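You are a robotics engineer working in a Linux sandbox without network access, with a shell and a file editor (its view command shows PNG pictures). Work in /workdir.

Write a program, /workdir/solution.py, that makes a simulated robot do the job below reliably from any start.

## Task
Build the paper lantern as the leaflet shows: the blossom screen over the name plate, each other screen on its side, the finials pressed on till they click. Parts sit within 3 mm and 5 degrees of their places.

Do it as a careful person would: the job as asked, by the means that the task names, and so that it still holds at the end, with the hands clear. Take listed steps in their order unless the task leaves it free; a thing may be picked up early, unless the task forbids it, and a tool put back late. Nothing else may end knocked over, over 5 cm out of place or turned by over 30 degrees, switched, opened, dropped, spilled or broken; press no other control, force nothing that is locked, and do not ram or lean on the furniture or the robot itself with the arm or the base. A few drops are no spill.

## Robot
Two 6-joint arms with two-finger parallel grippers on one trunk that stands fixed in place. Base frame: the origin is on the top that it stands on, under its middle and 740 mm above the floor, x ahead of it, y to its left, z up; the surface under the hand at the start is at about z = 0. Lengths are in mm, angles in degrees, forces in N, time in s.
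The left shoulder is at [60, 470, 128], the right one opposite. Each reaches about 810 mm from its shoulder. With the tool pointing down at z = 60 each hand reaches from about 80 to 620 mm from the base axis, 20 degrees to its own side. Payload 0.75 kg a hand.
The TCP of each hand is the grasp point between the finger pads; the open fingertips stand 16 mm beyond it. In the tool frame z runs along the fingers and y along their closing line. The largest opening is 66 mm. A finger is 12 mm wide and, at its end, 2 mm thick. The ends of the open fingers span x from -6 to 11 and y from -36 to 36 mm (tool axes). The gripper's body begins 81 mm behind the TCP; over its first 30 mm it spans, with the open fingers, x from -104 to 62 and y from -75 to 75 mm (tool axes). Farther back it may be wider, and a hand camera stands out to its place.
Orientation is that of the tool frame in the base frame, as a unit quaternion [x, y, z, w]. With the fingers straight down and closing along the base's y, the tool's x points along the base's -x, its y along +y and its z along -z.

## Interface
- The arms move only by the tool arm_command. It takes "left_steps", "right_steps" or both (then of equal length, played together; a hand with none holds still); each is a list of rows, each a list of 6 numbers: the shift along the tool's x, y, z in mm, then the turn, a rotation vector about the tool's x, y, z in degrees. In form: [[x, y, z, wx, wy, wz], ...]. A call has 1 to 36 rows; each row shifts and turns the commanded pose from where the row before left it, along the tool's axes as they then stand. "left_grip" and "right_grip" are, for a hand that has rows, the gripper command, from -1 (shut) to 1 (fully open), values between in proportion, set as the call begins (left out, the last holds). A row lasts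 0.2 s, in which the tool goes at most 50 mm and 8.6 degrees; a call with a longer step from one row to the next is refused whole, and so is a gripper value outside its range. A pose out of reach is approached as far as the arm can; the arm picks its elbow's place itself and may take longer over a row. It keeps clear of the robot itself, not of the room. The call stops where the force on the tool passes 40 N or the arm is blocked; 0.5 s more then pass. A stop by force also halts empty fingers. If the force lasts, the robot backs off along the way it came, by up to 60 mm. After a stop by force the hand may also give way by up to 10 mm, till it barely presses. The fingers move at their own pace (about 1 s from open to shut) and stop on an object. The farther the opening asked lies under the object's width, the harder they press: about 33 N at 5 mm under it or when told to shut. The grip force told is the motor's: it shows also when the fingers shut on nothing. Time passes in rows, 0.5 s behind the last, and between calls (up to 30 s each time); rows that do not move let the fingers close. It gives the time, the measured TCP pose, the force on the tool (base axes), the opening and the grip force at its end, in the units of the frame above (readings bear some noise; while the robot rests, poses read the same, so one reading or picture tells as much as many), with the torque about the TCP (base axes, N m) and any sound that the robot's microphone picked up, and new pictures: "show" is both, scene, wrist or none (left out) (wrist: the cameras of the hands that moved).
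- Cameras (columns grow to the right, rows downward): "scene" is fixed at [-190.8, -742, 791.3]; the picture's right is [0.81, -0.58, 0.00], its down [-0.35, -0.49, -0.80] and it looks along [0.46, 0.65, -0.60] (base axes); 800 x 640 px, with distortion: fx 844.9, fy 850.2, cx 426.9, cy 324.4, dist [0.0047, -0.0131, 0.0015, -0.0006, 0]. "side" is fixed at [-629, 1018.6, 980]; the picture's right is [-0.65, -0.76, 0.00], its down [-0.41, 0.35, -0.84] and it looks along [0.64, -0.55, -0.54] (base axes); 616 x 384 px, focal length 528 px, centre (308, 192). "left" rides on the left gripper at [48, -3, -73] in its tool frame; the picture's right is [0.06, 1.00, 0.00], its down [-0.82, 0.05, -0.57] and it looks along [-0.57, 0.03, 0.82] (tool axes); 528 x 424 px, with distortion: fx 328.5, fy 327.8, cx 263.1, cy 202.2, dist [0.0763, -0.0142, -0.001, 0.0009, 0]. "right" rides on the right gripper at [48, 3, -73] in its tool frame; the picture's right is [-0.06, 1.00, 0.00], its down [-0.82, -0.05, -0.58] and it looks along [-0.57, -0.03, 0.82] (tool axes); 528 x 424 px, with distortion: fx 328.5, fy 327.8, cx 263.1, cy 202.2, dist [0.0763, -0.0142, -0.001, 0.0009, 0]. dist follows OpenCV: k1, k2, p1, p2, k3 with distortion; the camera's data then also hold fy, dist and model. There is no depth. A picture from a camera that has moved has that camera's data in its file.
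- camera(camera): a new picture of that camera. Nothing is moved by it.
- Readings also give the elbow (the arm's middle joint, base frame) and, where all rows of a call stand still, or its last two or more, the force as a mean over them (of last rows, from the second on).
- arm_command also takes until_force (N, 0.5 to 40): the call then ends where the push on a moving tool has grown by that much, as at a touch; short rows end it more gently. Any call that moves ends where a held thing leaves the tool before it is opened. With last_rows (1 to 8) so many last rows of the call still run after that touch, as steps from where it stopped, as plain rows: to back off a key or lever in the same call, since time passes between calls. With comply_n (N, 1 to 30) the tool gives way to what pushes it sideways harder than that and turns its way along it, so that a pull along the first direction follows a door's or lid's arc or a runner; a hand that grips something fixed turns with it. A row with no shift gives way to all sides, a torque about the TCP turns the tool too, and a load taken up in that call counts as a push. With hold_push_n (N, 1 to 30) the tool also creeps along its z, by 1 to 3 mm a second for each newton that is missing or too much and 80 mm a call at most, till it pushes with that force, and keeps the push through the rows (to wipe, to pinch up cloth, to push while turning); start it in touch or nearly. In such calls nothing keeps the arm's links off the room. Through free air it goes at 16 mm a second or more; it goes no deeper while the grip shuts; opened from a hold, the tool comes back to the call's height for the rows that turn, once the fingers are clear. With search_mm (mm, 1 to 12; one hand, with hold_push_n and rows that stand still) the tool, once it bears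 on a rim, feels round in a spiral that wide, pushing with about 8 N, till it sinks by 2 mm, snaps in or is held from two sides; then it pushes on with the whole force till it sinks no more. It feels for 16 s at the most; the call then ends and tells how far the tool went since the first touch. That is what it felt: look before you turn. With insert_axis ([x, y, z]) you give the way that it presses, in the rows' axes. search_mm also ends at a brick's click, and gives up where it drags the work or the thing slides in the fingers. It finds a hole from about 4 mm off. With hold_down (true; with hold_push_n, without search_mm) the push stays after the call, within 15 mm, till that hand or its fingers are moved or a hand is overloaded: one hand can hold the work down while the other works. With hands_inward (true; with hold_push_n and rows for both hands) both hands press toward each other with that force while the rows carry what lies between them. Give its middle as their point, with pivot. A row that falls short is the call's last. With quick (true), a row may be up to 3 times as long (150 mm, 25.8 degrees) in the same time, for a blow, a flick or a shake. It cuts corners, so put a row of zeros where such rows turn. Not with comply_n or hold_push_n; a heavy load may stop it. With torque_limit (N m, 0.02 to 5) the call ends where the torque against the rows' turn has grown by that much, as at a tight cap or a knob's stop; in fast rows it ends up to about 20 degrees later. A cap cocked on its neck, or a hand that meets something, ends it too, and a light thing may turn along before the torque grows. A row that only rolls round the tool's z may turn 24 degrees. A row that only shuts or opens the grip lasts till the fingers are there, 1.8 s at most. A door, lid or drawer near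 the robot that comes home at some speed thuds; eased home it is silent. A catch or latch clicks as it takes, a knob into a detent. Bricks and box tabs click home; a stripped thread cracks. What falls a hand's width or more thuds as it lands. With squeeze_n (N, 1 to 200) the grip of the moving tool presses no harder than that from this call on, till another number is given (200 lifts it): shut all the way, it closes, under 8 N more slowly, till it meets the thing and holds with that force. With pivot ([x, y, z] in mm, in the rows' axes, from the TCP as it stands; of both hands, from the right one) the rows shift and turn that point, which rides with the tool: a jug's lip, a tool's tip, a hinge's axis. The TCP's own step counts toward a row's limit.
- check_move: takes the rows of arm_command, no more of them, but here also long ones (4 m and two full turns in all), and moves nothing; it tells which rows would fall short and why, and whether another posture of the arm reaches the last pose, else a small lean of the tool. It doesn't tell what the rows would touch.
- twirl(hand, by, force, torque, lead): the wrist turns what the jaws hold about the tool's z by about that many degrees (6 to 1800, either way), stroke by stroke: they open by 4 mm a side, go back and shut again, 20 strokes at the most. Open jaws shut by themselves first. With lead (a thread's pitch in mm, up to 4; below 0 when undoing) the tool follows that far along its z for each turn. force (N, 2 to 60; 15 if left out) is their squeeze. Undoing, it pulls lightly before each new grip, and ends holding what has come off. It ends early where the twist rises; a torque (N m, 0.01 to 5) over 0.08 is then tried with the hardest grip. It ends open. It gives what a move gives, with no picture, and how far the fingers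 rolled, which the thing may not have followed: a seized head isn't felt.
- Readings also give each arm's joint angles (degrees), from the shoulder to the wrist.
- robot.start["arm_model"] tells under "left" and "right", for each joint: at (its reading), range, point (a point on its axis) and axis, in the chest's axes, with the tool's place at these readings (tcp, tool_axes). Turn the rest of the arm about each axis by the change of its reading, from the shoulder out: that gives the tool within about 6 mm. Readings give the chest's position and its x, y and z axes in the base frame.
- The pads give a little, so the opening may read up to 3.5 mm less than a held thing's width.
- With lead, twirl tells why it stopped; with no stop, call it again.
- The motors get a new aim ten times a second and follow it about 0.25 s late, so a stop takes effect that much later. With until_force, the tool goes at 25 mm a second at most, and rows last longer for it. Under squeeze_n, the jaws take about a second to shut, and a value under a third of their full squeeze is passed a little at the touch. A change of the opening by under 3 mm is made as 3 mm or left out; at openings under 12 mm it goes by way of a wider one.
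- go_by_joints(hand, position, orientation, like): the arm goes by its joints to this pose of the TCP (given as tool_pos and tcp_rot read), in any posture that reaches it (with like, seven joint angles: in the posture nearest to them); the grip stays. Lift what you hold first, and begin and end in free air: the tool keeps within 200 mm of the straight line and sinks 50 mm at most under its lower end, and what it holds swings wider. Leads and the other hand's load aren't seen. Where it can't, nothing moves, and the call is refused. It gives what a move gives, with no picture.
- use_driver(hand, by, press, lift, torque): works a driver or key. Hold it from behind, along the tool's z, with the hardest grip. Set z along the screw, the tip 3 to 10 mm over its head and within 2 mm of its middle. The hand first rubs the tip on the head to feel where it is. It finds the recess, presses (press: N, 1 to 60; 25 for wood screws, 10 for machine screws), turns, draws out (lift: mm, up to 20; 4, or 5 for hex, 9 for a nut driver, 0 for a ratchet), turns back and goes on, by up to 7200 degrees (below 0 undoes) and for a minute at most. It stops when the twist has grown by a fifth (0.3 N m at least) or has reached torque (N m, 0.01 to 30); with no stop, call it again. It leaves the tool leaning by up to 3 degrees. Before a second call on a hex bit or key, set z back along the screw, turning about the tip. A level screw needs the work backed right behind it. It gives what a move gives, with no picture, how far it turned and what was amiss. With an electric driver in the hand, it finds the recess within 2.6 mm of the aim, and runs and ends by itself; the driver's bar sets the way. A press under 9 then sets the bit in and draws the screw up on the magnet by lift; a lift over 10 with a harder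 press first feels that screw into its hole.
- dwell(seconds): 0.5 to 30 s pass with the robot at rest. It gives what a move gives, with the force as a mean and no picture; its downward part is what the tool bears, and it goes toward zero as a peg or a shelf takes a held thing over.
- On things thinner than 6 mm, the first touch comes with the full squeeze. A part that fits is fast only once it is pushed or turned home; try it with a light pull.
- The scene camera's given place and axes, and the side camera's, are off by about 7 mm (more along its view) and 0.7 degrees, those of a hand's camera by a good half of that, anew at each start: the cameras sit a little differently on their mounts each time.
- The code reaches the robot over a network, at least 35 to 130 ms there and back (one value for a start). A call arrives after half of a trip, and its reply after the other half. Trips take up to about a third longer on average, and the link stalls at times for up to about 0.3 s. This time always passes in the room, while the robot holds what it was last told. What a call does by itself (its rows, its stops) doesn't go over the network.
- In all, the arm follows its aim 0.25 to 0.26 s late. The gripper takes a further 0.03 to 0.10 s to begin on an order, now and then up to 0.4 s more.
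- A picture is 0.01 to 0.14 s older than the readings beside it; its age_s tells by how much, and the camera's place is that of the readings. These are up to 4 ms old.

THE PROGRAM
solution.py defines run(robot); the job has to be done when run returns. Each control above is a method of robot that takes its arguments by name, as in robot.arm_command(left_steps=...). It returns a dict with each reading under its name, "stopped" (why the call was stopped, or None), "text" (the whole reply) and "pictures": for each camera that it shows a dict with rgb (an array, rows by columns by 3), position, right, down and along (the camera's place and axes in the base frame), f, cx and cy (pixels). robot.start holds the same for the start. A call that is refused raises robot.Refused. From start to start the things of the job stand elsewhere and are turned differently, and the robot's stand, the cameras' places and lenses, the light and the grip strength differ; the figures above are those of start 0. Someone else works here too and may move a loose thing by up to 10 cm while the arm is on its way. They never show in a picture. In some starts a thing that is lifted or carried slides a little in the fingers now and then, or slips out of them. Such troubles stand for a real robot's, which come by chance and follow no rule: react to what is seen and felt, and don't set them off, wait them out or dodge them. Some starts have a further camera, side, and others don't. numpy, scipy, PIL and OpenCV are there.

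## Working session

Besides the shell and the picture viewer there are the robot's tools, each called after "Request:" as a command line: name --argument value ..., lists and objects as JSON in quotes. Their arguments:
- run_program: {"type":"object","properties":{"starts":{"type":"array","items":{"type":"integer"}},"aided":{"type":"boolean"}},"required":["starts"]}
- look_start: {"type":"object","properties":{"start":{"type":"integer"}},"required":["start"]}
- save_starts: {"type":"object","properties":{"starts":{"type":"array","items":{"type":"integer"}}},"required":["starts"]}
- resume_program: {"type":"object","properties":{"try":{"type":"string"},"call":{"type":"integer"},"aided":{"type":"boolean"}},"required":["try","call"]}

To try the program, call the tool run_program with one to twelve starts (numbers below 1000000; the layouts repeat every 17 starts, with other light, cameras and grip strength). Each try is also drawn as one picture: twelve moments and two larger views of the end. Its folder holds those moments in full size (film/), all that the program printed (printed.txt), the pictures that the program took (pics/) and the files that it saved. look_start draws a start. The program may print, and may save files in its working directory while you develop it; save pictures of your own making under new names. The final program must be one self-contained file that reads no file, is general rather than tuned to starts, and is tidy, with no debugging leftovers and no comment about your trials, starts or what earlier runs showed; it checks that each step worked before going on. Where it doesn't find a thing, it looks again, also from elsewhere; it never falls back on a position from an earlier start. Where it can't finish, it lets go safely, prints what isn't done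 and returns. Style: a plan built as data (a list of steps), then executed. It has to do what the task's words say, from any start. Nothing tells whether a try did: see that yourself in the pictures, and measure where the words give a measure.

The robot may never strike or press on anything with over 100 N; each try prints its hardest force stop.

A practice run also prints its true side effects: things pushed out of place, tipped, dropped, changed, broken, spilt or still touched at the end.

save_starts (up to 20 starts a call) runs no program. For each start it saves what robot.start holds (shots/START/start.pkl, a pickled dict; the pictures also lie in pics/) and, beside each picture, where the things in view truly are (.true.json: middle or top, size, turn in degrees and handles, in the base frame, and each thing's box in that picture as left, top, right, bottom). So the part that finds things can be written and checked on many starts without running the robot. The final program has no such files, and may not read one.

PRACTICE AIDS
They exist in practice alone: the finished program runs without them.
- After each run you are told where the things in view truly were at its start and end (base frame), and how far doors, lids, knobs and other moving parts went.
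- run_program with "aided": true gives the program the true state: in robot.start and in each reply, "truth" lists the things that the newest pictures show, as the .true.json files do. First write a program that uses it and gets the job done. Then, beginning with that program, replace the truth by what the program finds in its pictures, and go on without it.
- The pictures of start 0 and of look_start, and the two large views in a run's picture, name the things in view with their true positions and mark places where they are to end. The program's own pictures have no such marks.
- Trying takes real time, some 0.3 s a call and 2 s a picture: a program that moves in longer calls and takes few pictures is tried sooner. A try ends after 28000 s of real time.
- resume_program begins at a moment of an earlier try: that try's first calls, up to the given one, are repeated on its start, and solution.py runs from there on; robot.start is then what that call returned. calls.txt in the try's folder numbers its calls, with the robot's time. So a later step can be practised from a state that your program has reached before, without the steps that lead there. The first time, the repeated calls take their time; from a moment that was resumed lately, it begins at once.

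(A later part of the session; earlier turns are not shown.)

```bash
cd /workdir && cat src/b_parts.py; sed -n 1,347p src/c_vision.py | sed -n 1,347p
```

```text
# ---------------------------------------------------------------- the kit; each part's origin is under its middle

CORNERS = [(62, 62), (-62, 62), (-62, -62), (62, -62)]
BASE_TOP, TENON, POST_BODY, POST_TOP = 33.3, 15.0, 126.0, 149.0
SCREEN_WIDTH, SCREEN_HEIGHT, SCREEN_FRAME, SCREEN_RAIL = 113.0, 107.8, 12.0, 22.0
CROWN_TOP, CROWN_BAR, FINIAL_BALL = 12.0, 64.6, 16.2
RACK_HOLES = [shift(x, y, 6) for x in (-30, 30) for y in (-27.5, 27.5)]
RACK_SLOTS = [shift(x, 0, 5) @ turn(Z, 90) for x in (-75, -25, 25, 75)]


def ball(radius, height, latitudes):
    return [(radius * np.cos(a), height + radius * np.sin(a)) for a in np.radians(latitudes)]


def square_holes(middles, size):
    return [(about(x, size), about(y, size)) for x, y in middles]


def screen_shape(colour):
    outer, thick, top = SCREEN_WIDTH / 2, about(0, 6), SCREEN_HEIGHT
    inner, under = outer - SCREEN_FRAME, top - SCREEN_FRAME
    return Shape([
        box((-outer, outer), thick, (under, top), colour),
        box((-outer, -inner), thick, (SCREEN_RAIL, under), "pine"),
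        box((inner, outer), thick, (SCREEN_RAIL, under), "pine"),
        Solid([*itertools.product((2 - outer, outer - 2), (-1, 1), [0]),
               *itertools.product((-outer, outer), thick, (2, SCREEN_RAIL))], "pine"),
        box((-inner, inner), about(0, 1), (SCREEN_RAIL, under), "white", traced=False),
    ])


def finger_shape(side):
    """A finger's wedge, from the inner face of its pad; only the crisp edges near its tip are traced."""
    tip = itertools.product((-2.6, 7.4), (0, 1.7 * side), [16])
    root = itertools.product((-22.7, 18.7), (5.7 * side, 26.7 * side), [-40])
    shape = Shape([Solid([*tip, *root], "black")])
    normals = shape.edges[:, 6:12].reshape(-1, 2, 3)
    rounded = ((normals @ X).max(1) > 0.8) & ((normals @ Y * -side).max(1) > 0.8)
    shape.edges = shape.edges[(shape.edges[:, 2] > -25) & ~rounded]
    return shape


GROOVE = (5, 10), about(0, 6.8)
SCREENS = {                             # each is told by the colour of its top rail
    "snowflake screen": "blue", "leaf screen": "red", "blossom screen": "pink", "bamboo screen": "green"}
SHAPES = {
    "base": Shape([
        *slab((-88, 88), (-88, 88), (0, BASE_TOP), square_holes(CORNERS, 12.5), "walnut"),
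        box((-30, 30), (-85.4, -73.2), (BASE_TOP - 1, BASE_TOP + 0.3), "gold"),
        turned([(23.8, BASE_TOP), (23.8, BASE_TOP + 10.9)], "gold"),
        turned([(10, BASE_TOP), (10, BASE_TOP + 30), (18, BASE_TOP + 45)], "white", traced=False),
        turned(ball(19, 89, range(-40, 90, 25)), "white", traced=False),
    ]),
    "post": Shape([
        *slab((-10, 10), (-10, 10), (TENON, POST_BODY), [GROOVE, GROOVE[::-1]], "walnut"),
        Solid([*itertools.product((-4, 4), (-4, 4), [0]), *itertools.product((-6, 6), (-6, 6), (3, TENON))], "pine"),
        turned([(4, POST_BODY), (4, POST_TOP - 3), (2, POST_TOP)], "pine"),
    ]),
    "post rack": Shape([box((-52, 52), (-55, 55), (0, 21.5), "pine")]),
    "screen rack": Shape(slab((-90, 90), (-68, 68), (0, 25),
                              [(about(slot[0, 3], 8.3), about(0, 116.3)) for slot in RACK_SLOTS], "pine")),
    "crown": Shape(slab((-79, 79), (-79, 79), (0, CROWN_TOP),
                        square_holes(CORNERS, 9.8) + square_holes([(0, 0)], 100.4), "walnut")),
    "finial": Shape([
        turned([(11, 0), (11, 9), (9.4, 11)], "gold"),
        turned(ball(11.4, FINIAL_BALL, (-36, -14, 6, 28, 52)) + [(2, 28.5)], "gold"),
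        turned([(2, 28), (0.8, 32)], "gold", sides=8),
    ]),
    "trunk": Shape([turned([(45, 0), (45, 45), (25, 110)], "table", traced=False)]),
    **{name: screen_shape(colour) for name, colour in SCREENS.items()},
}

SHINY = ("finial",)                     # these mirror what is around them, so fewer of their edges show

UPRIGHT = np.eye(4)
RESTS = {                               # how each thing can lie on a level top
    "base": [UPRIGHT], "screen rack": [UPRIGHT], "post rack": [UPRIGHT], "crown": [shift(z=10)],
    "finial": [UPRIGHT, shift(-14, 0, 11.3) @ turn(Y, 90)],
    "post": [shift(-70, 0, 10) @ turn(Y, 90)],
    **dict.fromkeys(SCREENS, [shift(0, 54, 3) @ turn(X, 90)]),
}

# What shows how a thing is turned: lines whose tone differs, in a given way, from that on either side of them.
Mark = namedtuple("Mark", "start end aside tone")
MARKS = {
    "base": [Mark((x, -79, BASE_TOP), (2.5 * x, -79, BASE_TOP), 12 * Y, (0.45, -0.2, -0.85)) for x in (-10, 10)],
    "post": [Mark(start, end, 6.7 * aside, -X) for out, aside in ((X, Y), (Y, X)) for start, end in (
        (6.5 * out + POST_BODY * Z, 8.5 * out + POST_BODY * Z), (10 * out + 50 * Z, 10 * out + 120 * Z))],
}


# ---------------------------------------------------------------- what is known of the room

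class Node:
    """A frame that hangs on another one (or on the table), perhaps with a shape."""

    def __init__(self, name, index, shape):
        self.name, self.shape = name, shape
        self.span = slice(6 * index, 6 * index + 6)
        self.parent, self.local, self.found = None, np.eye(4), True

    @property
    def pose(self):
        return self.local if self.parent is None else self.parent.pose @ self.local

    @property
    def place(self):
        return self.pose[:3, 3]

    @property
    def middle(self):
        return apply(self.pose, self.shape.middle)

    @property
    def known(self):
        return all(node.found for node in self.line())

    def line(self):
        return [self] + (self.parent.line() if self.parent else [])


class World:
    """A tree of frames with the joint uncertainty of their local poses (mm and degrees)."""

    def __init__(self):
        self.nodes, self.doubt = [], np.zeros((0, 0))

    def add(self, name, parent, local, spread, shape=None):
        node = Node(name, len(self.nodes), shape)
        self.nodes.append(node)
        self.doubt = np.pad(self.doubt, (0, 6))
        self.hang(node, parent, local, spread)
        return node

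    def shown(self):
        """The nodes that pictures can be expected to show, with their numbers."""
        return [(number, node) for number, node in enumerate(self.nodes) if node.shape and node.known]

    def hang(self, node, parent, local, spread=0.0):
        node.parent, node.local = parent, local
        self.doubt[node.span, :] = self.doubt[:, node.span] = 0
        self.loosen(node, spread)

    def loosen(self, node, spread, frame=np.eye(4)):
        """Add to a node's uncertainty; spread is given in a frame that rides on the node."""
        R = frame[:3, :3]
        root = np.block([[R, np.radians(np.cross(frame[:3, 3], R.T).T)], [0 * R, R]]) * spread
        self.doubt[node.span, node.span] += root @ root.T

    def slide(self, node, spread):
        """Add uncertainty that is given in the room's axes, about the node's middle."""
        self.loosen(node, spread, pose(node.shape.middle, node.pose[:3, :3].T))

    def spin(self, node, T):
        """Turn a node about its own origin, its uncertainty with it."""
        R = np.kron(np.eye(2), T[:3, :3])
        node.local = node.local @ T
        self.doubt[node.span, :] = R.T @ self.doubt[node.span, :]
        self.doubt[:, node.span] = self.doubt[:, node.span] @ R

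    def fade(self, node, rest, keep):
        """Let a node's pose decay towards rest, and its uncertainty with it."""
        node.local = rest @ step_pose(keep * step_between(rest, node.local))
        self.doubt[node.span, :] *= keep
        self.doubt[:, node.span] *= keep

    def sensitivity(self, node, seen_from, points, directions):
        """How points of node move along directions, as seen from another node, with every local pose."""
        J = np.zeros((len(points), len(self.doubt)))
        for sign, chain in ((1, node.line()), (-1, seen_from.line() if seen_from else [])):
            for link in chain:
                T = link.pose
                moment = np.radians(np.cross(points - T[:3, 3], directions))
                J[:, link.span] += sign * np.hstack([directions @ T[:3, :3], moment @ T[:3, :3]])
        return J

    def tie(self, node, seen_from, point, directions, spread):
        """Take in that a point of node lies where it is now thought to, to within spread along directions."""
        J = self.sensitivity(node, seen_from, np.tile(point, (len(directions), 1)), directions)
        shared = self.doubt @ J.T
        self.doubt = self.doubt - shared @ np.linalg.solve(J @ shared + spread ** 2 * np.eye(len(J)), shared.T)

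    def save(self):
        return [(n.parent, n.local, n.found) for n in self.nodes], self.doubt.copy()

    def restore(self, saved):
        for node, state in zip(self.nodes, saved[0]):
            node.parent, node.local, node.found = state
        self.doubt = saved[1].copy()


# ---------------------------------------------------------------- pictures

class View:
    """A picture and the node of the camera that took it."""

    def __init__(self, picture, camera):
        self.camera = camera
        self.rgb = cv2.GaussianBlur(np.asarray(picture["rgb"], np.float32), (0, 0), 0.6)
        self.focal = np.array([picture["f"], picture.get("fy", picture["f"])], float)
        self.centre = np.array([picture["cx"], picture["cy"]], float)
        self.dist = np.asarray(picture.get("dist", np.zeros(5)), float)
        self.size = np.array(self.rgb.shape[1::-1])

    def pixels(self, flat):
        """Pixels of points given as x / z, y / z in the camera's axes."""
        k1, k2, p1, p2, k3 = self.dist
        x, y = np.moveaxis(np.clip(flat, -1.4, 1.4), -1, 0)
        r2 = x * x + y * y
        gain = 1 + r2 * (k1 + r2 * (k2 + r2 * k3))
        bent = [x * gain + 2 * p1 * x * y + p2 * (r2 + 2 * x * x), y * gain + p1 * (r2 + 2 * y * y) + 2 * p2 * x * y]
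        return np.stack(bent, -1) * self.focal + self.centre

    def rays(self, pixels):
        """The directions, in the room's axes, in which these pixels look."""
        flat = (pixels - self.centre) / self.focal
        for _ in range(4):
            flat = flat + (pixels - self.pixels(flat)) / self.focal
        return np.c_[flat, np.ones(len(flat))] @ self.camera.pose[:3, :3].T

    def flatten(self, points):
        seen = apply(inverse(self.camera.pose), points)
        return seen[..., :2] / np.maximum(seen[..., 2:], 1e-3), seen[..., 2]

    def inside(self, pixels, margin=3):
        return ((pixels > margin) & (pixels < self.size - 1 - margin)).all(-1)

    def shaded(self, pixels):
        """Whether the robot's own black parts fill the picture at these pixels."""
        u, v = np.round(pixels).astype(int).T
        tones = tone(self.rgb[v, u])
        return (tones[:, 0] < 4.45) & (np.abs(tones[:, 1:]).max(1) < 0.2)

    def read(self, pixels):
        u, v = np.moveaxis(pixels.astype(np.float32), -1, 0)
        return cv2.remap(self.rgb, u, v, cv2.INTER_CUBIC, borderMode=cv2.BORDER_REPLICATE)


Hits = namedtuple("Hits", "depth normal material")


def cast(world, camera, flat):
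    """What the camera's rays meet first."""
    C = camera.pose
    rays = np.c_[flat, np.ones(len(flat))]
    depth = C[2, 3] / np.maximum(-rays @ C[2, :3], 1e-3)
    hits = Hits(depth, np.tile(Z, (len(flat), 1)), np.zeros(len(flat), int))
    for _, node in world.shown():
        T = node.pose
        to_camera = inverse(C) @ T
        eye = inverse(to_camera)[:3, 3]
        for solid in node.shape.solids:
            corners = apply(to_camera, solid.corners)
            if corners[:, 2].max() < 1:
                continue
            which = np.arange(len(flat))
            if corners[:, 2].min() > 1:
                outline = corners[:, :2] / corners[:, 2:]
                low, high = outline.min(0), outline.max(0)
                which = which[(flat[:, 0] > low[0]) & (flat[:, 0] < high[0])
                              & (flat[:, 1] > low[1]) & (flat[:, 1] < high[1])]
            if not len(which):
                continue
            normals = solid.planes[:, :3]
            rate = rays[which] @ (to_camera[:3, :3] @ normals.T) + 1e-12
            reach = -(normals @ eye + solid.planes[:, 3]) / rate
            entries = np.where(rate < 0, reach, -np.inf)
            entry = entries.max(1)
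            met = (entry < np.where(rate > 0, reach, np.inf).min(1)) & (entry > 0) & (entry < depth[which])
            which = which[met]
            depth[which] = entry[met]
            hits.normal[which] = normals[entries[met].argmax(1)] @ T[:3, :3].T
            hits.material[which] = solid.material
    return hits


Edges = namedtuple("Edges", "owner point pixel normal step J")
EDGE_SPACING = 4.0      # pixels between the points at which an edge is looked for
EDGE_NOISE = 1.4        # pixels; wider than one point's scatter, as neighbours share their errors


def expected_edges(world, view):
    """Points of the edges that the view should show, with the colour step across each."""
    C = view.camera.pose
    focal = view.focal.mean()
    found = []
    for number, node in world.shown():
        T, rows = node.pose, node.shape.edges
        sight = apply(inverse(T), C[:3, 3]) - rows[:, :3]
        front1, front2 = (sight * rows[:, 6:9]).sum(1) > 0, (sight * rows[:, 9:12]).sum(1) > 0
        sharp = (rows[:, 6:9] * rows[:, 9:12]).sum(1) < 0.5
        rows = rows[(front1 != front2) | (front1 & sharp)]
        points = apply(T, rows[:, :3])
        flat, depth = view.flatten(points)
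        along = view.flatten(points + 0.1 * rows[:, 3:6] @ T[:3, :3].T)[0] - flat
        rate = np.linalg.norm(along, axis=1) + 1e-12
        keep = (depth > 10) & view.inside(view.pixels(flat), 5)
        keep &= rows[:, 13] < 10 * rate * focal * rows[:, 12] / EDGE_SPACING
        across = np.c_[-along[:, 1], along[:, 0]] / rate[:, None]
        found.append(np.c_[np.full(len(rows), number), points, flat, depth, across][keep])
    found = np.vstack(found)
    found = found[cast(world, view.camera, found[:, 4:6]).depth > found[:, 6] - 0.4]
    probes = found[:, 4:6] + np.array([-2.6, -0.25, 0.25, 2.6])[:, None, None] * found[:, 7:9] / focal
    hits = cast(world, view.camera, probes.reshape(-1, 2))
    normal, material = hits.normal.reshape(4, -1, 3), hits.material.reshape(4, -1)
    depth = hits.depth.reshape(4, -1)
    alike = (material[:-1] == material[1:]) & ((normal[:-1] * normal[1:]).sum(2) > [[0.3], [0.9], [0.3]])
    keep = alike[0] & alike[2] & (~alike[1] | (np.abs(depth[1] - depth[2]) > 8))
    look = TONES[material] + np.multiply.outer(0.45 * normal[..., 2], X)
    owner, points, flat, depth, across = np.split(found[keep], [1, 4, 6, 7], axis=1)
    owner = owner[:, 0].astype(int)
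    pixel = view.pixels(flat)
    normal = (view.pixels(flat + 1e-4 * across) - pixel) / 1e-4
    gain = np.linalg.norm(normal, axis=1, keepdims=True)
    pull = (np.c_[across, -(across * flat).sum(1)] * gain / depth) @ C[:3, :3].T
    J = np.zeros((len(owner), len(world.doubt)))
    for number in np.unique(owner):
        mine = owner == number
        J[mine] = world.sensitivity(world.nodes[number], view.camera, points[mine], pull[mine])
    return Edges(owner, points, pixel, normal / gain, (look[3] - look[0])[keep], J)


def find_edges(view, edges, reach, most=5):
    """For each expected point: the offsets (pixels) of the picture's edges across it, and how well they suit."""
    if not len(edges.owner):
        return np.zeros((0, most)), np.zeros((0, most))
    half = int(max(reach.max(), most)) + 3
    offsets = np.arange(-half, half + 0.1, 0.5)
    line = edges.pixel[:, None] + offsets[:, None] * edges.normal[:, None]
    side = 1.5 * edges.normal[:, None, ::-1] * [1, -1]
    strips = [view.read(line + k * side) for k in (-1, 0, 1)]
    strip = np.maximum(sum(strips) / 3, 0)
    slope = np.linalg.norm(strip[:, 6:-4] - strip[:, 4:-6], axis=2)
    sideways = np.linalg.norm(strips[2] - strips[0], axis=2)[:, 5:-5] / 3
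    tones = tone(strip)
    seen = (tones[:, 10:] + tones[:, 9:-1] - tones[:, 1:-9] - tones[:, :-10]) / 2
    miss = seen - edges.step[:, None]
    deeper = np.abs(seen[..., 0]) * (seen[..., 0] * edges.step[:, :1] > 0)
    light = 0.5 + 0.3 * np.abs(edges.step[:, :1]) + 0.6 * deeper
    colour = 0.12 + 0.35 * np.linalg.norm(edges.step[:, 1:], axis=1, keepdims=True) + 0.2 * deeper
    suits = np.exp(-0.5 * ((miss[..., 0] / light) ** 2 + (miss[..., 1:] ** 2).sum(2) / colour ** 2))
    grain = 1.2 + 2 * np.percentile(slope, 30)
    crisp = (1 - np.exp(-(slope / grain / 1.5) ** 2)) / (1 + (1.5 * sideways / (slope + 0.1)) ** 4)
    score = (0.06 + 0.94 * suits) * crisp
    offsets = offsets[5:-5]
    left, right = np.roll(slope, 1, 1), np.roll(slope, -1, 1)
    peak = (slope > left) & (slope >= right) & (np.abs(offsets) < reach[:, None]) & view.inside(line[:, 5:-5])
    peak[:, [0, -1]] = False
    exact = offsets + 0.25 * (left - right) / np.minimum(left + right - 2 * slope, -1e-6)
    best = np.argsort(-score * peak, 1)[:, :most]
    return np.take_along_axis(exact * peak, best, 1), np.take_along_axis(score * peak, best, 1)


def settle(A, offsets, scores, state, doubt, rounds):
    """Pull the state to the edges while the tolerance contracts; gives state, uncertainty and merit."""
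    for _ in range(rounds):
        tolerance = (0.45 + ((A @ doubt) * A).sum(1))[:, None]
        miss = offsets - (A @ state)[:, None]
        share = scores * np.exp(-0.5 * miss ** 2 / tolerance)
        share /= share.sum(1, keepdims=True) + 0.1
        weight = share.sum(1) / (EDGE_NOISE ** 2 + 2 * tolerance[:, 0] - 0.9)
        aim = (share * offsets).sum(1) / (share.sum(1) + 1e-12)
        after = np.linalg.inv(np.eye(len(state)) + (A.T * weight) @ A)
        state = after @ (A.T @ (weight * aim))
        doubt = 0.5 * (doubt + after)
    miss = offsets - (A @ state)[:, None]
    merit = np.log(0.1 + (scores * np.exp(-0.5 * miss ** 2)).sum(1)).sum() / 4 - 0.5 * state @ state
    return state, after, merit


def likely_states(A, offsets, scores, count):
    """A few states to start from, found by breeding those that bring many edges near to the picture's."""
    dice = np.random.default_rng(0)
    some = dice.permutation(len(A))[:400]
    A, offsets, scores = A[some], offsets[some].astype(np.float32), scores[some].astype(np.float32)
    values, vectors = np.linalg.eigh(A.T @ A / len(A))
    sizes, ways = np.sqrt(values[values > 0.5]), vectors.T[values > 0.5]
    broods = dice.normal(size=(1, 600, len(ways)))
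    for tolerance in (5, 4, 3, 2.5, 2):
        miss = offsets - (broods @ ways @ A.T).astype(np.float32)[..., None]
        near = (scores * np.exp(-0.5 * (miss / tolerance) ** 2)).sum(3)
        merits = np.log(0.1 + near).sum(2) - 2 * (broods ** 2).sum(2)
        best = broods[0, np.argsort(-merits[0])[:count]] if len(broods) == 1 else broods[range(count), merits.argmax(1)]
        broods = best[:, None] + dice.normal(size=(count, 50, len(ways))) * np.minimum(0.6 * tolerance / sizes, 0.4)
        broods[:, 0] = best
    return best @ ways


def fit(world, views, passes=3, starts=4):
    """Update the world from pictures."""
    values, vectors = np.linalg.eigh(world.doubt)
    root = vectors[:, values > 1e-7] * np.sqrt(values[values > 1e-7])
    before = [node.local for node in world.nodes]
    state, doubt = np.zeros(root.shape[1]), np.eye(root.shape[1])
    for turn_number in range(passes):
        parts = []
        for view in views:
            edges = expected_edges(world, view)
            A = edges.J @ root
            reach = np.clip(3 + 3 * np.sqrt(((A @ doubt) * A).sum(1)), 4, 45)
            parts.append((A, *find_edges(view, edges, reach)))
        A, offsets, scores = (np.concatenate(column) for column in zip(*parts))
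        offsets = offsets + (A @ state)[:, None]
        tries = [(state, doubt), (state, doubt / 16)]
        if turn_number == 0 and len(A):
            near = np.linalg.inv(np.eye(len(state)) + A.T @ A / len(A) / 2)
            tries += [(start, near) for start in likely_states(A, offsets, scores, starts)]
        state, after, _ = max((settle(A, offsets, scores, *start, 14) for start in tries), key=lambda t: t[2])
        doubt = 0.98 * after + 0.02 * doubt
        change = root @ state
        for node, local in zip(world.nodes, before):
            node.local = local @ step_pose(change[node.span])
    world.doubt = root @ after @ root.T


class Support(namedtuple("Support", "expected share")):
    """How many edge points of a thing the pictures should show, and what share of them they do."""

    @property
    def evidence(self):
        return self.expected * (2 * self.share - 1)


def support(world, views):
    """The Support that the views give to each node."""
    owners, met = [], []
    for view in views:
        edges = expected_edges(world, view)
        offsets, scores = find_edges(view, edges, np.full(len(edges.owner), 4.0))
        found = ((np.abs(offsets) < 1.2) & (scores > 0.15)).any(1)
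        counts = found | ~view.shaded(edges.pixel)
        owners.append(edges.owner[counts])
        met.append(found[counts])
    owners, met = np.concatenate(owners), np.concatenate(met)
    return {node: Support(int((owners == n).sum()), met[owners == n].sum() / max((owners == n).sum(), 1))
            for n, node in enumerate(world.nodes)}
```

```bash
cd /workdir && grep -n -A28 "INJECT" runs/033_start130/log.txt | head -50 | cut -c1-220; grep -n "SITS\|>>>" runs/033_start130/log.txt | cut -c1-160 | head -70
```

```text
85:INJECT drop 51 post [282.72 131.04 204.02]
86->>> set a post at corner 1: injected drop
87-LOSE 55 post [282.52 130.01 205.11] Support(expected=253, share=np.float64(0.8537549407114624))
88-watch left True [204.02 276.93  80.54] [190.08 301.31 301.61] 10
89-   haunts post False [281.42 131.04 130.63]
90-look 58 l base:165/0.82 screen r:56/0.88 post rac:108/1.00 snowflak:14/0.14 leaf scr:46/0.85 blossom :35/0.86 post:33/0.88 post:33/0.73 post:35/0.86 crown:209/0.82 finial:13/1.00
91-   match walnut 0.47 [315.02  77.09  33.3 ] -58
92-   bear post 0.41 False [281.84 139.76  43.3 ] post:78/0.41
93-   bear post 0.38 False [282.84 139.92  43.3 ] post:66/0.38
94-   bear post 0.44 False [282.57 140.71  43.3 ] post:61/0.44
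95-   bear post 0.64 False [283.28 140.2   43.3 ] post:107/0.64
96-   bear post 0.26 False [350.03  15.68  43.3 ] post:58/0.26
97-   bear post 0.38 False [354.03  17.72  43.3 ] post:63/0.38
98-   bear post 0.37 False [349.22  14.25  43.3 ] post:79/0.37
99-   bear post 0.31 False [349.63  15.68  43.3 ] post:61/0.31
100-   match gold 0.16 [314.11  43.58  33.3 ] -8
101-   match gold 0.18 [248.19 238.9   21.5 ] 142
102-watch left True [281.42 131.04   0.  ] [273.01 179.33 299.95] 10
103-   haunts post False [281.42 131.04 130.63]
104-look 60 l base:232/0.86 screen r:108/0.93 post rac:65/1.00 snowflak:35/0.89 leaf scr:32/0.91 blossom :34/0.94 bamboo s:8/0.25 crown:153/0.86 finial:13/0.92 finial:11/0.91
105-   match walnut 0.58 [ 215.3  -136.92   25.  ] -6
106-   bear post 0.06 False [ 146.64 -122.67   35.  ] post:93/0.06
107-   bear post 0.02 False [ 146.34 -124.59   35.  ] post:107/0.02
108-   bear post 0.03 False [ 146.56 -123.81   35.  ] post:91/0.03
109-   bear post 0.03 False [ 146.14 -123.01   35.  ] post:74/0.03
110-   bear post 0.0 False [ 286.5  -139.89   35.  ] post:76/0.00
111-   bear post 0.04 False [ 287.47 -139.51   35.  ] post:97/0.04
112-   bear post 0.09 False [ 284.57 -153.61   35.  ] post:102/0.09
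113-   bear post 0.04 False [ 284.58 -141.09   35.  ] post:85/0.04
--
557:INJECT drop 454 crown [387.43 258.43  29.64]
558->>> lay on the crown: injected drop
559-LOSE 458 crown [390.19 257.04  33.36] Support(expected=200, share=np.float64(0.985))
560-watch left True [390.16 257.03   0.  ] [357.76 280.89 283.58] 12
561-   haunts crown False [390.16 257.03  27.36]
562-look 462 l base:74/1.00 post rac:37/0.89 snowflak:48/1.00 post:35/0.86
563-   match walnut 0.93 [388.13 257.1    0.  ] 4
564-   bear crown 0.76 True [387.61 257.67   8.13] crown:294/0.76
565-found crown [387.65 257.71  14.13] 4 1 base:74/1.00 post rac:37/0.89 snowflak:49/1.00 post:35/0.83 crown:294/0.76
566-MOVE 462 crown left 2.3 from [387.61 257.67   8.13] tilt 1 to [246.64  54.23 144.3 ]
567-look 464 l crown:228/0.98
568-look 466 l crown:205/0.99
569-  closed 470 [ 0.34 -0.54  1.26  0.32 -0.24  0.03] 28.3
570-look 472 l crown:192/1.00
571-    miss [-194.97  154.38 -116.11   -0.09    1.04   89.71] inhand [-1.02  0.   -0.8  -0.54  0.02 -0.07] 28.3 [ 0.2  0.9 -4. ]
572-watch right True [246.65  54.2  167.3 ] [ 183.71 -123.19  284.09] 40
573-look 476 lr base:31/0.52 screen r:63/0.71 post rac:19/0.95 leaf scr:143/0.69 blossom :36/0.94 bamboo s:129/0.88 post:6/1.00 post:26/0.92 post:85/0.18 post:61/0.72 crown:467/0.91 finial:17/0.65
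574-    miss [-1.74  1.25 42.64 -0.54  0.68  0.39] inhand [-0.65 -0.15 -0.6  -0.55 -0.34 -0.17] 28.3 [-1.   3.  -2.2]
575-look 480 lr base:40/0.45 screen r:63/0.73 post rac:18/0.94 snowflak:25/1.00 leaf scr:128/0.66 blossom :14/0.86 bamboo s:134/0.78 post:29/0.66 post:76/0.20 post:53/0.74 crown:480/0.90 finial:18/0.67
576-    miss [ 0.82  0.24 28.56 -0.33  0.21 -0.05] inhand [-0.62 -0.15 -0.56 -0.56 -0.38 -0.17] 28.3 [ 0.4 -2.9  0.2]
86:>>> set a post at corner 1: injected drop
381:SITS post True [ 0.56  0.82  0.37  0.14 -0.04  0.07] 185 0.83
399:SITS post True [ 0.23 -0.19 -0.24 -0.17 -0.19  0.19] 276 0.83
417:SITS post True [-0.34 -1.64 -0.38 -0.75  0.06 -0.03] 253 0.83
435:SITS post True [-2.02 -0.06 -0.39  0.    0.79 -0.  ] 224 0.8
465:SITS snowflake screen True [ 0.41 -0.93  0.82 -0.52  0.11 -0.06] 138 0.99
495:SITS leaf screen True [ 0.42  0.17  0.29  0.22  0.01 -0.01] 137 0.91
521:SITS blossom screen True [ 0.07  0.25  0.48 -0.07 -0.35 -0.08] 137 1.0
551:SITS bamboo screen True [-0.47  0.33  0.57  0.35  0.1  -0.21] 153 0.92
558:>>> lay on the crown: injected drop
582:SITS crown True [-0.22  0.18 -0.66  0.17  0.24  0.03] 473 0.84
594:>>> set a finial on pin 3: injected drop
636:SITS finial True [ 0.19 -0.37  2.18  0.19  0.04 -0.  ] 88 0.82
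641:SITS finial True [ 0.27 -0.4   2.08  0.25  0.59 -0.02] 89 0.78
669:SITS finial True [-0.15 -0.37  1.84  0.28 -0.15 -0.  ] 79 0.89
674:SITS finial True [-0.2  -0.44  1.83  0.12  0.06  0.03] 81 0.78
675:>>> press home the finial on pin 4: the left arm did not get through: stopped in row 1 (left hand): the held thing left the tool; the commanded pose is now 
682:SITS finial True [-0.1  -0.42  1.88  0.12  0.09 -0.01] 61 0.8
683:>>> press home the finial on pin 4: the left arm did not get through: stopped in row 3 (left hand): the held thing left the tool; the commanded pose is now 
699:>>> set a finial on pin 1: the finial is not where it was
732:SITS finial True [-0.29  0.21  0.71 -0.31 -0.51  0.03] 66 0.91
737:SITS finial True [-0.03  0.85  0.24  0.6  -1.32 -0.  ] 68 0.87
738:>>> press home the finial on pin 1: the finial has not clicked
742:SITS finial True [-0.09  1.17  0.07  0.94 -1.65  0.  ] 70 0.81
743:>>> press home the finial on pin 1: the finial has not clicked
747:SITS finial True [ 1.3   2.1  -0.34 -0.17  0.55 -0.04] 62 0.84
748:>>> press home the finial on pin 1: the finial has not clicked
752:SITS finial False [ 0.73  3.9   0.41 -0.38  0.58 -0.06] 58 0.81
753:>>> press home the finial on pin 1: the finial is not on its pin
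757:SITS finial False [ 0.43  3.9  -0.39 -0.62  0.45 -0.03] 52 0.92
758:>>> press home the finial on pin 1: the finial is not on its pin
762:SITS finial False [ 0.48  3.98 -0.16 -0.84  0.44 -0.09] 70 0.84
763:>>> press home the finial on pin 1: the finial is not on its pin
767:SITS finial False [ 0.44  3.95 -0.23 -0.53  0.33 -0.11] 66 0.8
768:>>> press home the finial on pin 1: the finial is not on its pin
770:>>> Not done: press home the finial on pin 1; look over the finials; set a finial on pin 2; press home the finial on pin 2; check the lantern
```

```bash
cd /workdir && sed -n 113,400p runs/033_start130/log.txt | grep -v "   bear\|   match" | cut -c1-200 | head -90; grep -n "bear post" runs/033_start130/log.txt | awk '$4>0.55' | cut -c1-150
```

```text
watch right True [ 232.9  -137.55   34.37] [ 221.76 -165.98  260.03] 9
   haunts post False [281.42 131.04 130.63]
look 62 r base:192/0.94 screen r:92/0.96 post rac:55/0.96 snowflak:77/0.68 leaf scr:139/0.96 blossom :134/0.87 bamboo s:124/0.90 post:10/1.00 post:25/1.00 post:7/1.00 crown:164/0.70 finial:30/0.87
watch left True [230. 110.   0.] [214.21 151.47 295.57] 10
   haunts post False [281.42 131.04 130.63]
look 65 l base:259/0.71 screen r:108/0.91 post rac:13/1.00 snowflak:47/0.89 leaf scr:76/0.78 blossom :38/0.79 crown:244/0.84 finial:13/0.92
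watch right True [ 265.63 -147.34   33.69] [ 251.88 -172.98  259.41] 9
   haunts post False [281.42 131.04 130.63]
look 67 r base:144/0.93 screen r:86/0.97 post rac:25/0.92 snowflak:51/0.88 leaf scr:126/0.98 blossom :43/0.56 bamboo s:111/0.95 post:8/0.00 crown:179/0.78 finial:22/1.00 finial:26/0.85
watch left True [400. 100.   0.] [334.35 175.8  288.81] 0
   haunts post False [281.42 131.04 130.63]
look 70 l base:137/0.75 screen r:32/0.84 crown:161/0.91
watch left True [586.18 321.95   8.64] [521.1  346.47 224.62] 0
   haunts post False [281.42 131.04 130.63]
look 72 l 
watch left True [280. 300.   0.] [240.54 318.09 297.43] 10
   haunts post False [281.42 131.04 130.63]
look 74 l base:98/0.91 post rac:99/0.99 post:54/0.89 post:33/0.73 post:51/0.73 crown:318/0.81
watch left True [130. 260.   0.] [120.35 303.52 298.26] 10
   haunts post False [281.42 131.04 130.63]
look 76 l base:179/0.88 screen r:82/0.95 post rac:78/0.82 snowflak:20/0.75 leaf scr:27/1.00 blossom :23/0.83 bamboo s:22/0.55 post:49/0.94 post:49/0.78 post:14/0.93 crown:50/0.98 finial:12/1.00
watch left True [ 40. 130.   0.] [128.03 173.62 284.88] 0
   haunts post False [281.42 131.04 130.63]
look 78 l base:138/0.88 screen r:68/0.96 bamboo s:17/1.00
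watch right True [ 159.81 -149.18   33.78] [ 153.46 -177.9   257.96] 9
   haunts post False [281.42 131.04 130.63]
look 80 r base:235/0.92 screen r:180/0.98 post rac:49/0.98 snowflak:126/0.91 leaf scr:64/0.95 blossom :100/0.89 bamboo s:98/0.95 post:11/0.82 crown:111/0.74 finial:34/0.94
watch left True [420. 330.   0.] [376.79 351.18 300.28] 9
   haunts post False [281.42 131.04 130.63]
look 82 l base:69/0.74 crown:181/0.83
watch left True [578.77 386.64   9.39] [510.09 403.21 223.9 ] 0
   haunts post False [281.42 131.04 130.63]
look 84 l 
watch right True [ 240. -110.    0.] [ 220.37 -151.59  305.55] 9
   haunts post False [281.42 131.04 130.63]
look 86 r base:202/0.98 screen r:72/0.99 post rac:55/0.95 snowflak:89/0.94 leaf scr:120/0.98 blossom :48/0.75 bamboo s:95/0.85 post:28/0.93 post:40/0.97 post:17/1.00 crown:198/0.84 finial:7/1.00 finia
watch right True [ 201.09 -141.2    33.89] [ 202.95 -168.53  256.25] 10
   haunts post False [281.42 131.04 130.63]
look 88 r base:236/0.97 screen r:111/0.98 post rac:61/0.98 snowflak:74/1.00 leaf scr:102/0.96 blossom :137/0.82 bamboo s:143/0.90 post:22/0.95 crown:141/0.74 finial:25/0.96 finial:18/0.89
watch right True [ 400. -130.    0.] [ 333.09 -199.69  292.46] 1
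   haunts post False [281.42 131.04 130.63]
look 90 r base:119/0.94 screen r:61/0.98 leaf scr:48/0.98 blossom :72/0.97 crown:42/1.00 finial:25/0.88
watch right True [ 274.79 -150.02   33.51] [ 262.33 -173.04  261.4 ] 9
   haunts post False [281.42 131.04 130.63]
look 92 r base:143/0.95 screen r:81/0.99 snowflak:130/0.85 leaf scr:124/0.95 blossom :44/0.52 bamboo s:98/0.98 post:8/0.25 crown:179/0.89 finial:23/0.96 finial:28/0.86
watch left True [230. 450.   0.] [187.49 444.13 298.93] 10
   haunts post False [281.42 131.04 130.63]
look 94 l post rac:83/0.99 post:58/0.81 post:115/0.72 crown:52/0.79
watch right True [ 100. -200.    0.] [ 108.25 -191.25  303.65] 20
   haunts post False [281.42 131.04 130.63]
look 96 r base:226/0.91 screen r:59/0.93 post rac:14/0.86 snowflak:110/0.98 leaf scr:54/0.98 blossom :87/1.00 bamboo s:41/0.98
found finial [ 175.49 -271.83   16.  ] -29 0 base:227/0.90 screen r:59/0.95 post rac:14/0.86 snowflak:110/0.99 leaf scr:54/0.98 blossom :88/0.99 bamboo s:41/0.98 finial:18/1.00
found finial [ 139.15 -361.51   16.  ] -118 0 base:227/0.90 screen r:59/0.95 post rac:14/0.86 snowflak:110/0.98 leaf scr:54/0.98 blossom :88/0.98 bamboo s:41/0.98 finial:18/1.00 finial:14/1.00
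watch right True [ 220. -290.    0.] [ 193.7  -323.9   302.39] 10
   haunts post False [281.42 131.04 130.63]
look 98 r base:87/0.91 screen r:110/0.97 snowflak:35/0.86 leaf scr:106/0.94 blossom :98/0.85 crown:76/0.67 finial:14/1.00 finial:22/0.91 finial:21/0.95 finial:16/1.00
watch right True [ 223.1  -177.35   33.11] [ 210.8  -205.69  258.3 ] 10
   haunts post False [281.42 131.04 130.63]
look 100 r base:177/0.95 screen r:55/0.96 post rac:48/0.94 snowflak:96/0.88 leaf scr:118/0.97 blossom :121/0.90 bamboo s:82/0.85 post:12/0.92 crown:102/0.70 finial:25/0.88 finial:29/0.90 finial:6/1.00
watch right True [  30. -300.    0.] [  81.86 -379.87  290.87] 0
   haunts post False [281.42 131.04 130.63]
look 102 r screen r:88/0.95 snowflak:27/0.85 blossom :50/0.96 finial:26/0.88 finial:22/0.95
watch right True [ 245.43 -180.34   33.54] [ 230.88 -207.36  259.14] 9
   haunts post False [281.42 131.04 130.63]
look 104 r base:142/0.89 screen r:53/0.98 post rac:35/0.86 snowflak:38/0.82 leaf scr:125/0.98 blossom :54/0.74 bamboo s:129/0.88 post:6/1.00 crown:129/0.71 finial:25/0.92 finial:29/0.90
watch right True [ 340. -400.    0.] [ 301.64 -413.21  300.39] 10
   haunts post False [281.42 131.04 130.63]
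look 106 r screen r:88/0.98 leaf scr:21/0.90 blossom :6/1.00 finial:15/0.80
watch right True [ 289.24 -151.94   32.73] [ 274.51 -178.15  259.3 ] 9
   haunts post False [281.42 131.04 130.63]
look 108 r base:135/0.96 screen r:79/0.99 snowflak:123/0.92 leaf scr:127/0.88 blossom :114/0.55 bamboo s:87/1.00 crown:176/0.93 finial:23/0.91 finial:24/0.88
watch right True [ 170. -440.    0.] [ 131.83 -454.35  301.83] 10
   haunts post False [281.42 131.04 130.63]
look 110 r screen r:21/1.00 bamboo s:10/0.40 finial:7/1.00 finial:14/1.00 finial:25/0.88
MOVE 110 post left 8.1 from [243.43 294.55   6.13] tilt 0 to [311.3  -3.8  18.3]
   haunts post False [281.42 131.04 130.63]
look 112 l base:194/0.80 screen r:86/0.77 post rac:72/0.99 snowflak:15/0.93 leaf scr:13/0.69 blossom :29/1.00 bamboo s:16/1.00 post:21/0.86 post:141/0.80 post:108/0.72 crown:240/0.85 finial:15/1.00 fi
   haunts post False [281.42 131.04 130.63]
look 114 l base:211/0.82 screen r:64/0.78 post rac:112/0.98 snowflak:7/1.00 leaf scr:6/0.17 post:187/0.75 post:162/0.73 crown:168/0.86 finial:15/1.00
  closed 118 [ 0.91  1.1  -0.71 -0.05  0.22 -0.38] 19.1
   haunts post False [281.42 131.04 130.63]
look 120 l base:106/0.60 screen r:57/0.42 post rac:131/0.98 post:22/0.23 post:202/0.70 post:225/0.77 crown:163/0.85
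    miss [302.76  46.48  10.37  -0.14   0.81 -93.87] inhand [-1.34  0.13  0.17  0.11 -1.14 -0.17] 19.1 [-0.1 -0.2 -2.6]
watch right True [311.51  -3.82  33.3 ] [ 417.36 -179.13  121.49] 49
   haunts post False [281.42 131.04 130.63]
look 124 lr base:254/0.86 screen r:137/0.99 post rac:27/0.78 leaf scr:200/0.90 post:13/0.38 post:320/0.87 crown:172/0.91 finial:28/0.93
    miss [-2.58 -2.37 53.2  -0.42  0.98  0.02] inhand [-1.42  0.12  0.24  0.04 -1.05 -0.27] 19.1 [-3.   3.6 -1. ]
   haunts post False [281.42 131.04 130.63]
look 128 lr base:242/0.91 screen r:160/0.99 post rac:27/0.74 leaf scr:204/0.88 post:13/0.31 post:316/0.86 crown:152/0.88 finial:31/0.94
    miss [-1.07 -0.17 29.54 -0.1   0.26 -0.05] inhand [-1.42  0.11  0.23  0.05 -1.07 -0.27] 19.1 [ 3.  -5.9  2.3]
11:   bear post rack 0.18 False [275.41 258.97   0.  ] post r:54/0.26 post:15/0.80 post:0/0.00 post:57/0.05 post:68/0.09
12:   bear post rack 0.16 False [272.98 259.44   0.  ] post r:60/0.18 post:64/0.08 post:21/0.52 post:49/0.10 post:0/0.00
53:   bear post rack 0.69 True [212.91 267.56  -0.  ] post r:38/0.97 post:56/0.71 post:74/0.59 post:47/0.66 post:52/0.62
54:   bear post rack 0.56 False [209.32 265.43   0.  ] post r:51/0.47 post:21/0.33 post:69/0.70 post:40/0.40 post:62/0.66
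95:   bear post 0.64 False [283.28 140.2   43.3 ] post:107/0.64
302:   bear post 0.56 False [ 227.81 -233.36   35.  ] post:34/0.56
```

```bash
cd /workdir && sed -n 360,436p runs/033_start130/log.txt | grep -v "   bear\|   match\|haunts post False" | cut -c1-200
```

```text
look 112 l base:194/0.80 screen r:86/0.77 post rac:72/0.99 snowflak:15/0.93 leaf scr:13/0.69 blossom :29/1.00 bamboo s:16/1.00 post:21/0.86 post:141/0.80 post:108/0.72 crown:240/0.85 finial:15/1.00 fi
look 114 l base:211/0.82 screen r:64/0.78 post rac:112/0.98 snowflak:7/1.00 leaf scr:6/0.17 post:187/0.75 post:162/0.73 crown:168/0.86 finial:15/1.00
  closed 118 [ 0.91  1.1  -0.71 -0.05  0.22 -0.38] 19.1
look 120 l base:106/0.60 screen r:57/0.42 post rac:131/0.98 post:22/0.23 post:202/0.70 post:225/0.77 crown:163/0.85
    miss [302.76  46.48  10.37  -0.14   0.81 -93.87] inhand [-1.34  0.13  0.17  0.11 -1.14 -0.17] 19.1 [-0.1 -0.2 -2.6]
watch right True [311.51  -3.82  33.3 ] [ 417.36 -179.13  121.49] 49
look 124 lr base:254/0.86 screen r:137/0.99 post rac:27/0.78 leaf scr:200/0.90 post:13/0.38 post:320/0.87 crown:172/0.91 finial:28/0.93
    miss [-2.58 -2.37 53.2  -0.42  0.98  0.02] inhand [-1.42  0.12  0.24  0.04 -1.05 -0.27] 19.1 [-3.   3.6 -1. ]
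look 128 lr base:242/0.91 screen r:160/0.99 post rac:27/0.74 leaf scr:204/0.88 post:13/0.31 post:316/0.86 crown:152/0.88 finial:31/0.94
    miss [-1.07 -0.17 29.54 -0.1   0.26 -0.05] inhand [-1.42  0.11  0.23  0.05 -1.07 -0.27] 19.1 [ 3.  -5.9  2.3]
   haunts post True [310.59  -3.46  19.19]
look 131 lr base:237/0.93 screen r:172/1.00 post rac:27/0.78 leaf scr:181/0.90 post:13/0.46 post:158/0.78 post:265/0.88 crown:139/0.78 finial:35/0.91
    miss [ 0.6   0.75 16.19  0.03 -0.15 -0.28] inhand [-1.4   0.11  0.22  0.07 -1.08 -0.26] 19.1 [ 4.5 -8.3  0.9]
look 134 lr base:224/0.93 screen r:175/1.00 post rac:26/0.73 leaf scr:169/0.86 post:7/0.57 post:155/0.85 post:198/0.91 crown:140/0.68 finial:37/0.92
    miss [ 0.2   0.07  6.42 -0.17  0.04 -0.24] inhand [-1.45  0.11  0.26  0.09 -1.07 -0.27] 19.1 [ 3.7 -8.7  1.3]
look 139 lr base:227/0.89 screen r:152/1.00 post rac:25/0.72 leaf scr:192/0.89 post:9/0.33 post:185/0.83 post:104/0.92 crown:172/0.89 finial:30/0.93
SITS post True [ 0.56  0.82  0.37  0.14 -0.04  0.07] 185 0.83
===== 139 3 set a post at corner 4 183
MOVE 139 post left 6.2 from [311.62  -4.    18.23] tilt 0 to [188.16 -13.15  18.3 ]
look 141 l base:101/0.85 screen r:27/1.00 leaf scr:58/0.90 post:95/0.78 post:40/0.95 crown:104/0.88 finial:29/0.97
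look 143 l base:111/0.95 screen r:39/1.00 leaf scr:87/0.91 post:155/0.82 post:69/0.88 crown:60/0.98 finial:29/0.93
  closed 147 [-0.65  0.21  1.1  -0.1  -0.12  0.02] 19.2
look 149 l base:111/0.96 screen r:43/1.00 leaf scr:68/0.85 post:71/0.62 post:189/0.89 crown:62/0.82 finial:33/0.94
    miss [124.08   0.49  27.15  -0.35  -0.01  90.35] inhand [ 0.86  0.01 -0.76 -0.05  0.12  0.16] 19.2 [-3.8  5.  -1.7]
watch right True [187.91 -13.03  33.3 ] [ 340.47 -171.3   170.59] 40
look 153 lr base:271/0.96 screen r:86/0.99 snowflak:136/0.99 leaf scr:230/0.93 blossom :285/0.92 bamboo s:53/0.77 post:27/0.59 post:11/0.64 post:157/0.08 post:345/0.83 crown:91/0.92 finial:20/1.00
    miss [ 2.49  1.07 40.72  0.62 -0.57  0.19] inhand [ 0.75  0.01 -0.77 -0.08  0.04  0.14] 19.2 [ 1.4 -5.9  0.8]
look 157 lr base:267/0.95 screen r:76/0.96 snowflak:142/0.99 leaf scr:235/0.93 blossom :285/0.93 bamboo s:59/0.69 post:24/0.62 post:11/0.64 post:136/0.12 post:322/0.77 crown:90/0.92 finial:19/1.00 fin
    miss [-0.65  0.33 25.81  0.1  -0.06 -0.04] inhand [ 0.78  0.   -0.82 -0.08  0.03  0.19] 19.2 [ 1.6 -6.4 -0.3]
look 160 lr base:267/0.94 screen r:73/0.92 snowflak:142/0.99 leaf scr:234/0.91 blossom :289/0.94 bamboo s:65/0.60 post:27/0.63 post:13/0.62 post:118/0.14 post:314/0.76 crown:90/0.93 finial:20/1.00 fin
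    miss [ 0.01 -0.18 17.57 -0.14 -0.08 -0.29] inhand [ 0.75  0.   -0.77 -0.07  0.06  0.21] 19.2 [ 0.9 -6.4  0.8]
look 163 lr base:268/0.97 screen r:65/0.95 snowflak:163/0.93 leaf scr:251/0.85 blossom :296/0.94 bamboo s:74/0.53 post:26/0.58 post:13/0.69 post:105/0.13 post:322/0.71 crown:90/0.96 finial:22/1.00 fin
    miss [-0.21  0.23  7.9  -0.29  0.16  0.15] inhand [ 0.79 -0.   -0.82 -0.07  0.02  0.22] 19.2 [ 0.4 -1.6  1.5]
look 168 lr base:258/0.96 screen r:126/0.94 snowflak:175/0.91 leaf scr:236/0.90 blossom :333/0.95 bamboo s:86/0.70 post:26/0.58 post:13/0.62 post:183/0.08 post:276/0.83 crown:88/0.97 finial:8/1.00 fin
SITS post True [ 0.23 -0.19 -0.24 -0.17 -0.19  0.19] 276 0.83
===== 168 4 set a post at corner 2 198
MOVE 168 post left 2.9 from [183.43 294.65   5.96] tilt 0 to [302.66 119.89  18.3 ]
look 170 l base:77/1.00 post rac:142/1.00 post:109/0.92 post:97/0.89 crown:225/0.98
look 172 l base:43/0.74 post rac:159/1.00 post:131/0.95 post:136/0.88 crown:216/0.99
  closed 176 [ 0.42  0.74  1.74 -0.39  0.49  0.02] 18.9
look 178 l post rac:133/1.00 post:127/0.98 post:187/0.94 crown:99/0.98
    miss [ 106.06 -186.64    9.82   -0.36    0.2    85.24] inhand [-0.29  0.19 -2.2   0.96 -1.21  0.21] 18.9 [ 0.4  0.  -3.1]
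watch right True [302.36 119.8   33.3 ] [215.86 -87.9  173.15] 41
look 182 lr base:411/0.83 screen r:22/0.95 post rac:39/0.79 leaf scr:138/0.98 blossom :73/0.53 post:305/0.83 post:234/0.11 post:70/0.74 crown:92/0.93 finial:20/1.00 finial:6/1.00
    miss [-0.89 -0.55 45.16 -0.35  0.21 -0.12] inhand [-0.3   0.17 -2.13  0.79 -1.15  0.32] 18.9 [ 2.7 -3.5  0.6]
look 186 lr base:396/0.81 screen r:30/0.83 post rac:37/0.76 leaf scr:156/0.99 blossom :74/0.66 post:303/0.74 post:249/0.07 post:101/0.62 crown:83/0.95 finial:21/1.00
    miss [-0.71  0.46 28.38  0.37  0.35  0.17] inhand [-0.3   0.15 -2.16  0.75 -1.17  0.34] 18.9 [ 0.2 -1.3  1.7]
look 189 lr base:373/0.82 screen r:33/0.88 post rac:35/0.77 snowflak:13/0.85 leaf scr:145/0.97 blossom :73/0.71 post:294/0.79 post:237/0.07 post:115/0.58 crown:82/0.95 finial:22/0.95
    miss [-0.5   0.12 20.35  0.01  0.19  0.16] inhand [-0.34  0.15 -2.11  0.71 -1.18  0.34] 18.9 [ 0.8 -0.9  2.2]
look 192 lr base:353/0.80 screen r:34/0.85 post rac:36/0.78 leaf scr:147/1.00 blossom :72/0.78 post:286/0.81 post:208/0.07 post:121/0.63 crown:82/0.95 finial:23/0.96
    miss [-0.13 -0.47  8.03  0.02  0.19  0.03] inhand [-0.37  0.14 -2.08  0.66 -1.22  0.33] 18.9 [-0.2 -0.7  0.7]
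look 197 lr base:451/0.88 screen r:53/0.94 post rac:34/0.79 snowflak:41/0.24 leaf scr:162/0.99 blossom :114/0.89 bamboo s:15/0.33 post:253/0.83 post:272/0.10 post:118/0.78 crown:80/0.96 finial:18/1.00
SITS post True [-0.34 -1.64 -0.38 -0.75  0.06 -0.03] 253 0.83
===== 197 5 set a post at corner 3 210
MOVE 197 post left 1.5 from [183.3  239.78   5.95] tilt 0 to [179.16 110.76  18.3 ]
look 199 l base:160/0.86 screen r:81/0.93 post rac:66/1.00 leaf scr:53/0.89 blossom :26/0.85 bamboo s:24/1.00 post:90/0.69 post:14/0.00 post:66/0.83 crown:161/0.93 finial:6/1.00
look 201 l base:171/0.88 screen r:71/0.89 post rac:76/1.00 leaf scr:33/0.85 blossom :14/0.86 bamboo s:11/1.00 post:129/0.88 post:59/0.86 crown:137/0.96
  closed 205 [-0.08  0.19 -0.68 -0.09 -0.09 -0.36] 18.9
look 207 l base:87/0.87 screen r:51/0.94 post rac:85/1.00 blossom :9/0.78 bamboo s:10/1.00 post:177/0.90 post:52/0.25 post:40/0.82 crown:127/0.99
    miss [-128.18   12.57   10.76   -0.35   -0.49   -3.55] inhand [-0.2   0.01  0.13 -0.18 -1.13 -0.38] 18.9 [ 0.1  0.3 -3. ]
watch right True [179.37 111.18  33.3 ] [ 135.75 -107.15  170.61] 40
look 212 lr base:393/0.70 screen r:35/0.94 post rac:41/0.95 snowflak:120/0.99 leaf scr:24/0.46 blossom :153/0.95 bamboo s:66/0.86 post:279/0.87 post:161/0.89 post:148/0.16 post:227/0.91 crown:11/0.91 
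    miss [-1.7   0.62 48.62  0.16 -0.32  0.12] inhand [-0.17  0.02  0.12 -0.18 -1.07 -0.46] 18.9 [-1.6  3.  -0.4]
look 216 lr base:372/0.70 screen r:37/0.92 post rac:36/0.86 snowflak:116/1.00 leaf scr:11/0.09 blossom :148/0.88 bamboo s:79/0.80 post:264/0.88 post:128/0.90 post:183/0.12 post:240/0.92 crown:9/1.00 f
    miss [-0.87 -0.48 25.63 -0.1  -0.01  0.04] inhand [-0.17  0.03  0.11 -0.17 -1.07 -0.5 ] 18.9 [-0.2  0.1  1.4]
look 219 lr base:367/0.71 screen r:39/0.90 post rac:36/0.92 snowflak:116/0.99 leaf scr:20/0.40 blossom :142/0.91 bamboo s:80/0.76 post:256/0.82 post:130/0.85 post:181/0.14 post:244/0.94 crown:8/0.88 f
    miss [ 0.05  0.95 19.42  0.07 -0.06 -0.03] inhand [-0.17  0.03  0.1  -0.18 -1.13 -0.5 ] 18.9 [ 1.  -0.8  2.4]
look 222 lr base:358/0.68 screen r:42/0.86 post rac:36/0.89 snowflak:116/1.00 leaf scr:15/0.47 blossom :134/0.93 bamboo s:73/0.84 post:264/0.81 post:113/0.86 post:162/0.15 post:215/0.96 crown:8/0.62 f
    miss [ 0.07  0.07  7.26  0.22 -0.24  0.36] inhand [-0.16  0.03  0.04 -0.2  -1.14 -0.51] 18.9 [ 1.2 -1.5  1.5]
look 227 lr base:435/0.76 screen r:101/0.93 post rac:35/0.94 snowflak:132/0.98 leaf scr:44/0.95 blossom :158/0.96 bamboo s:97/0.97 post:224/0.80 post:157/0.84 post:93/0.11 post:259/0.91 crown:7/0.86 f
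SITS post True [-2.02 -0.06 -0.39  0.    0.79 -0.  ] 224 0.8
===== 227 6 slide in the snowflake screen 224
```

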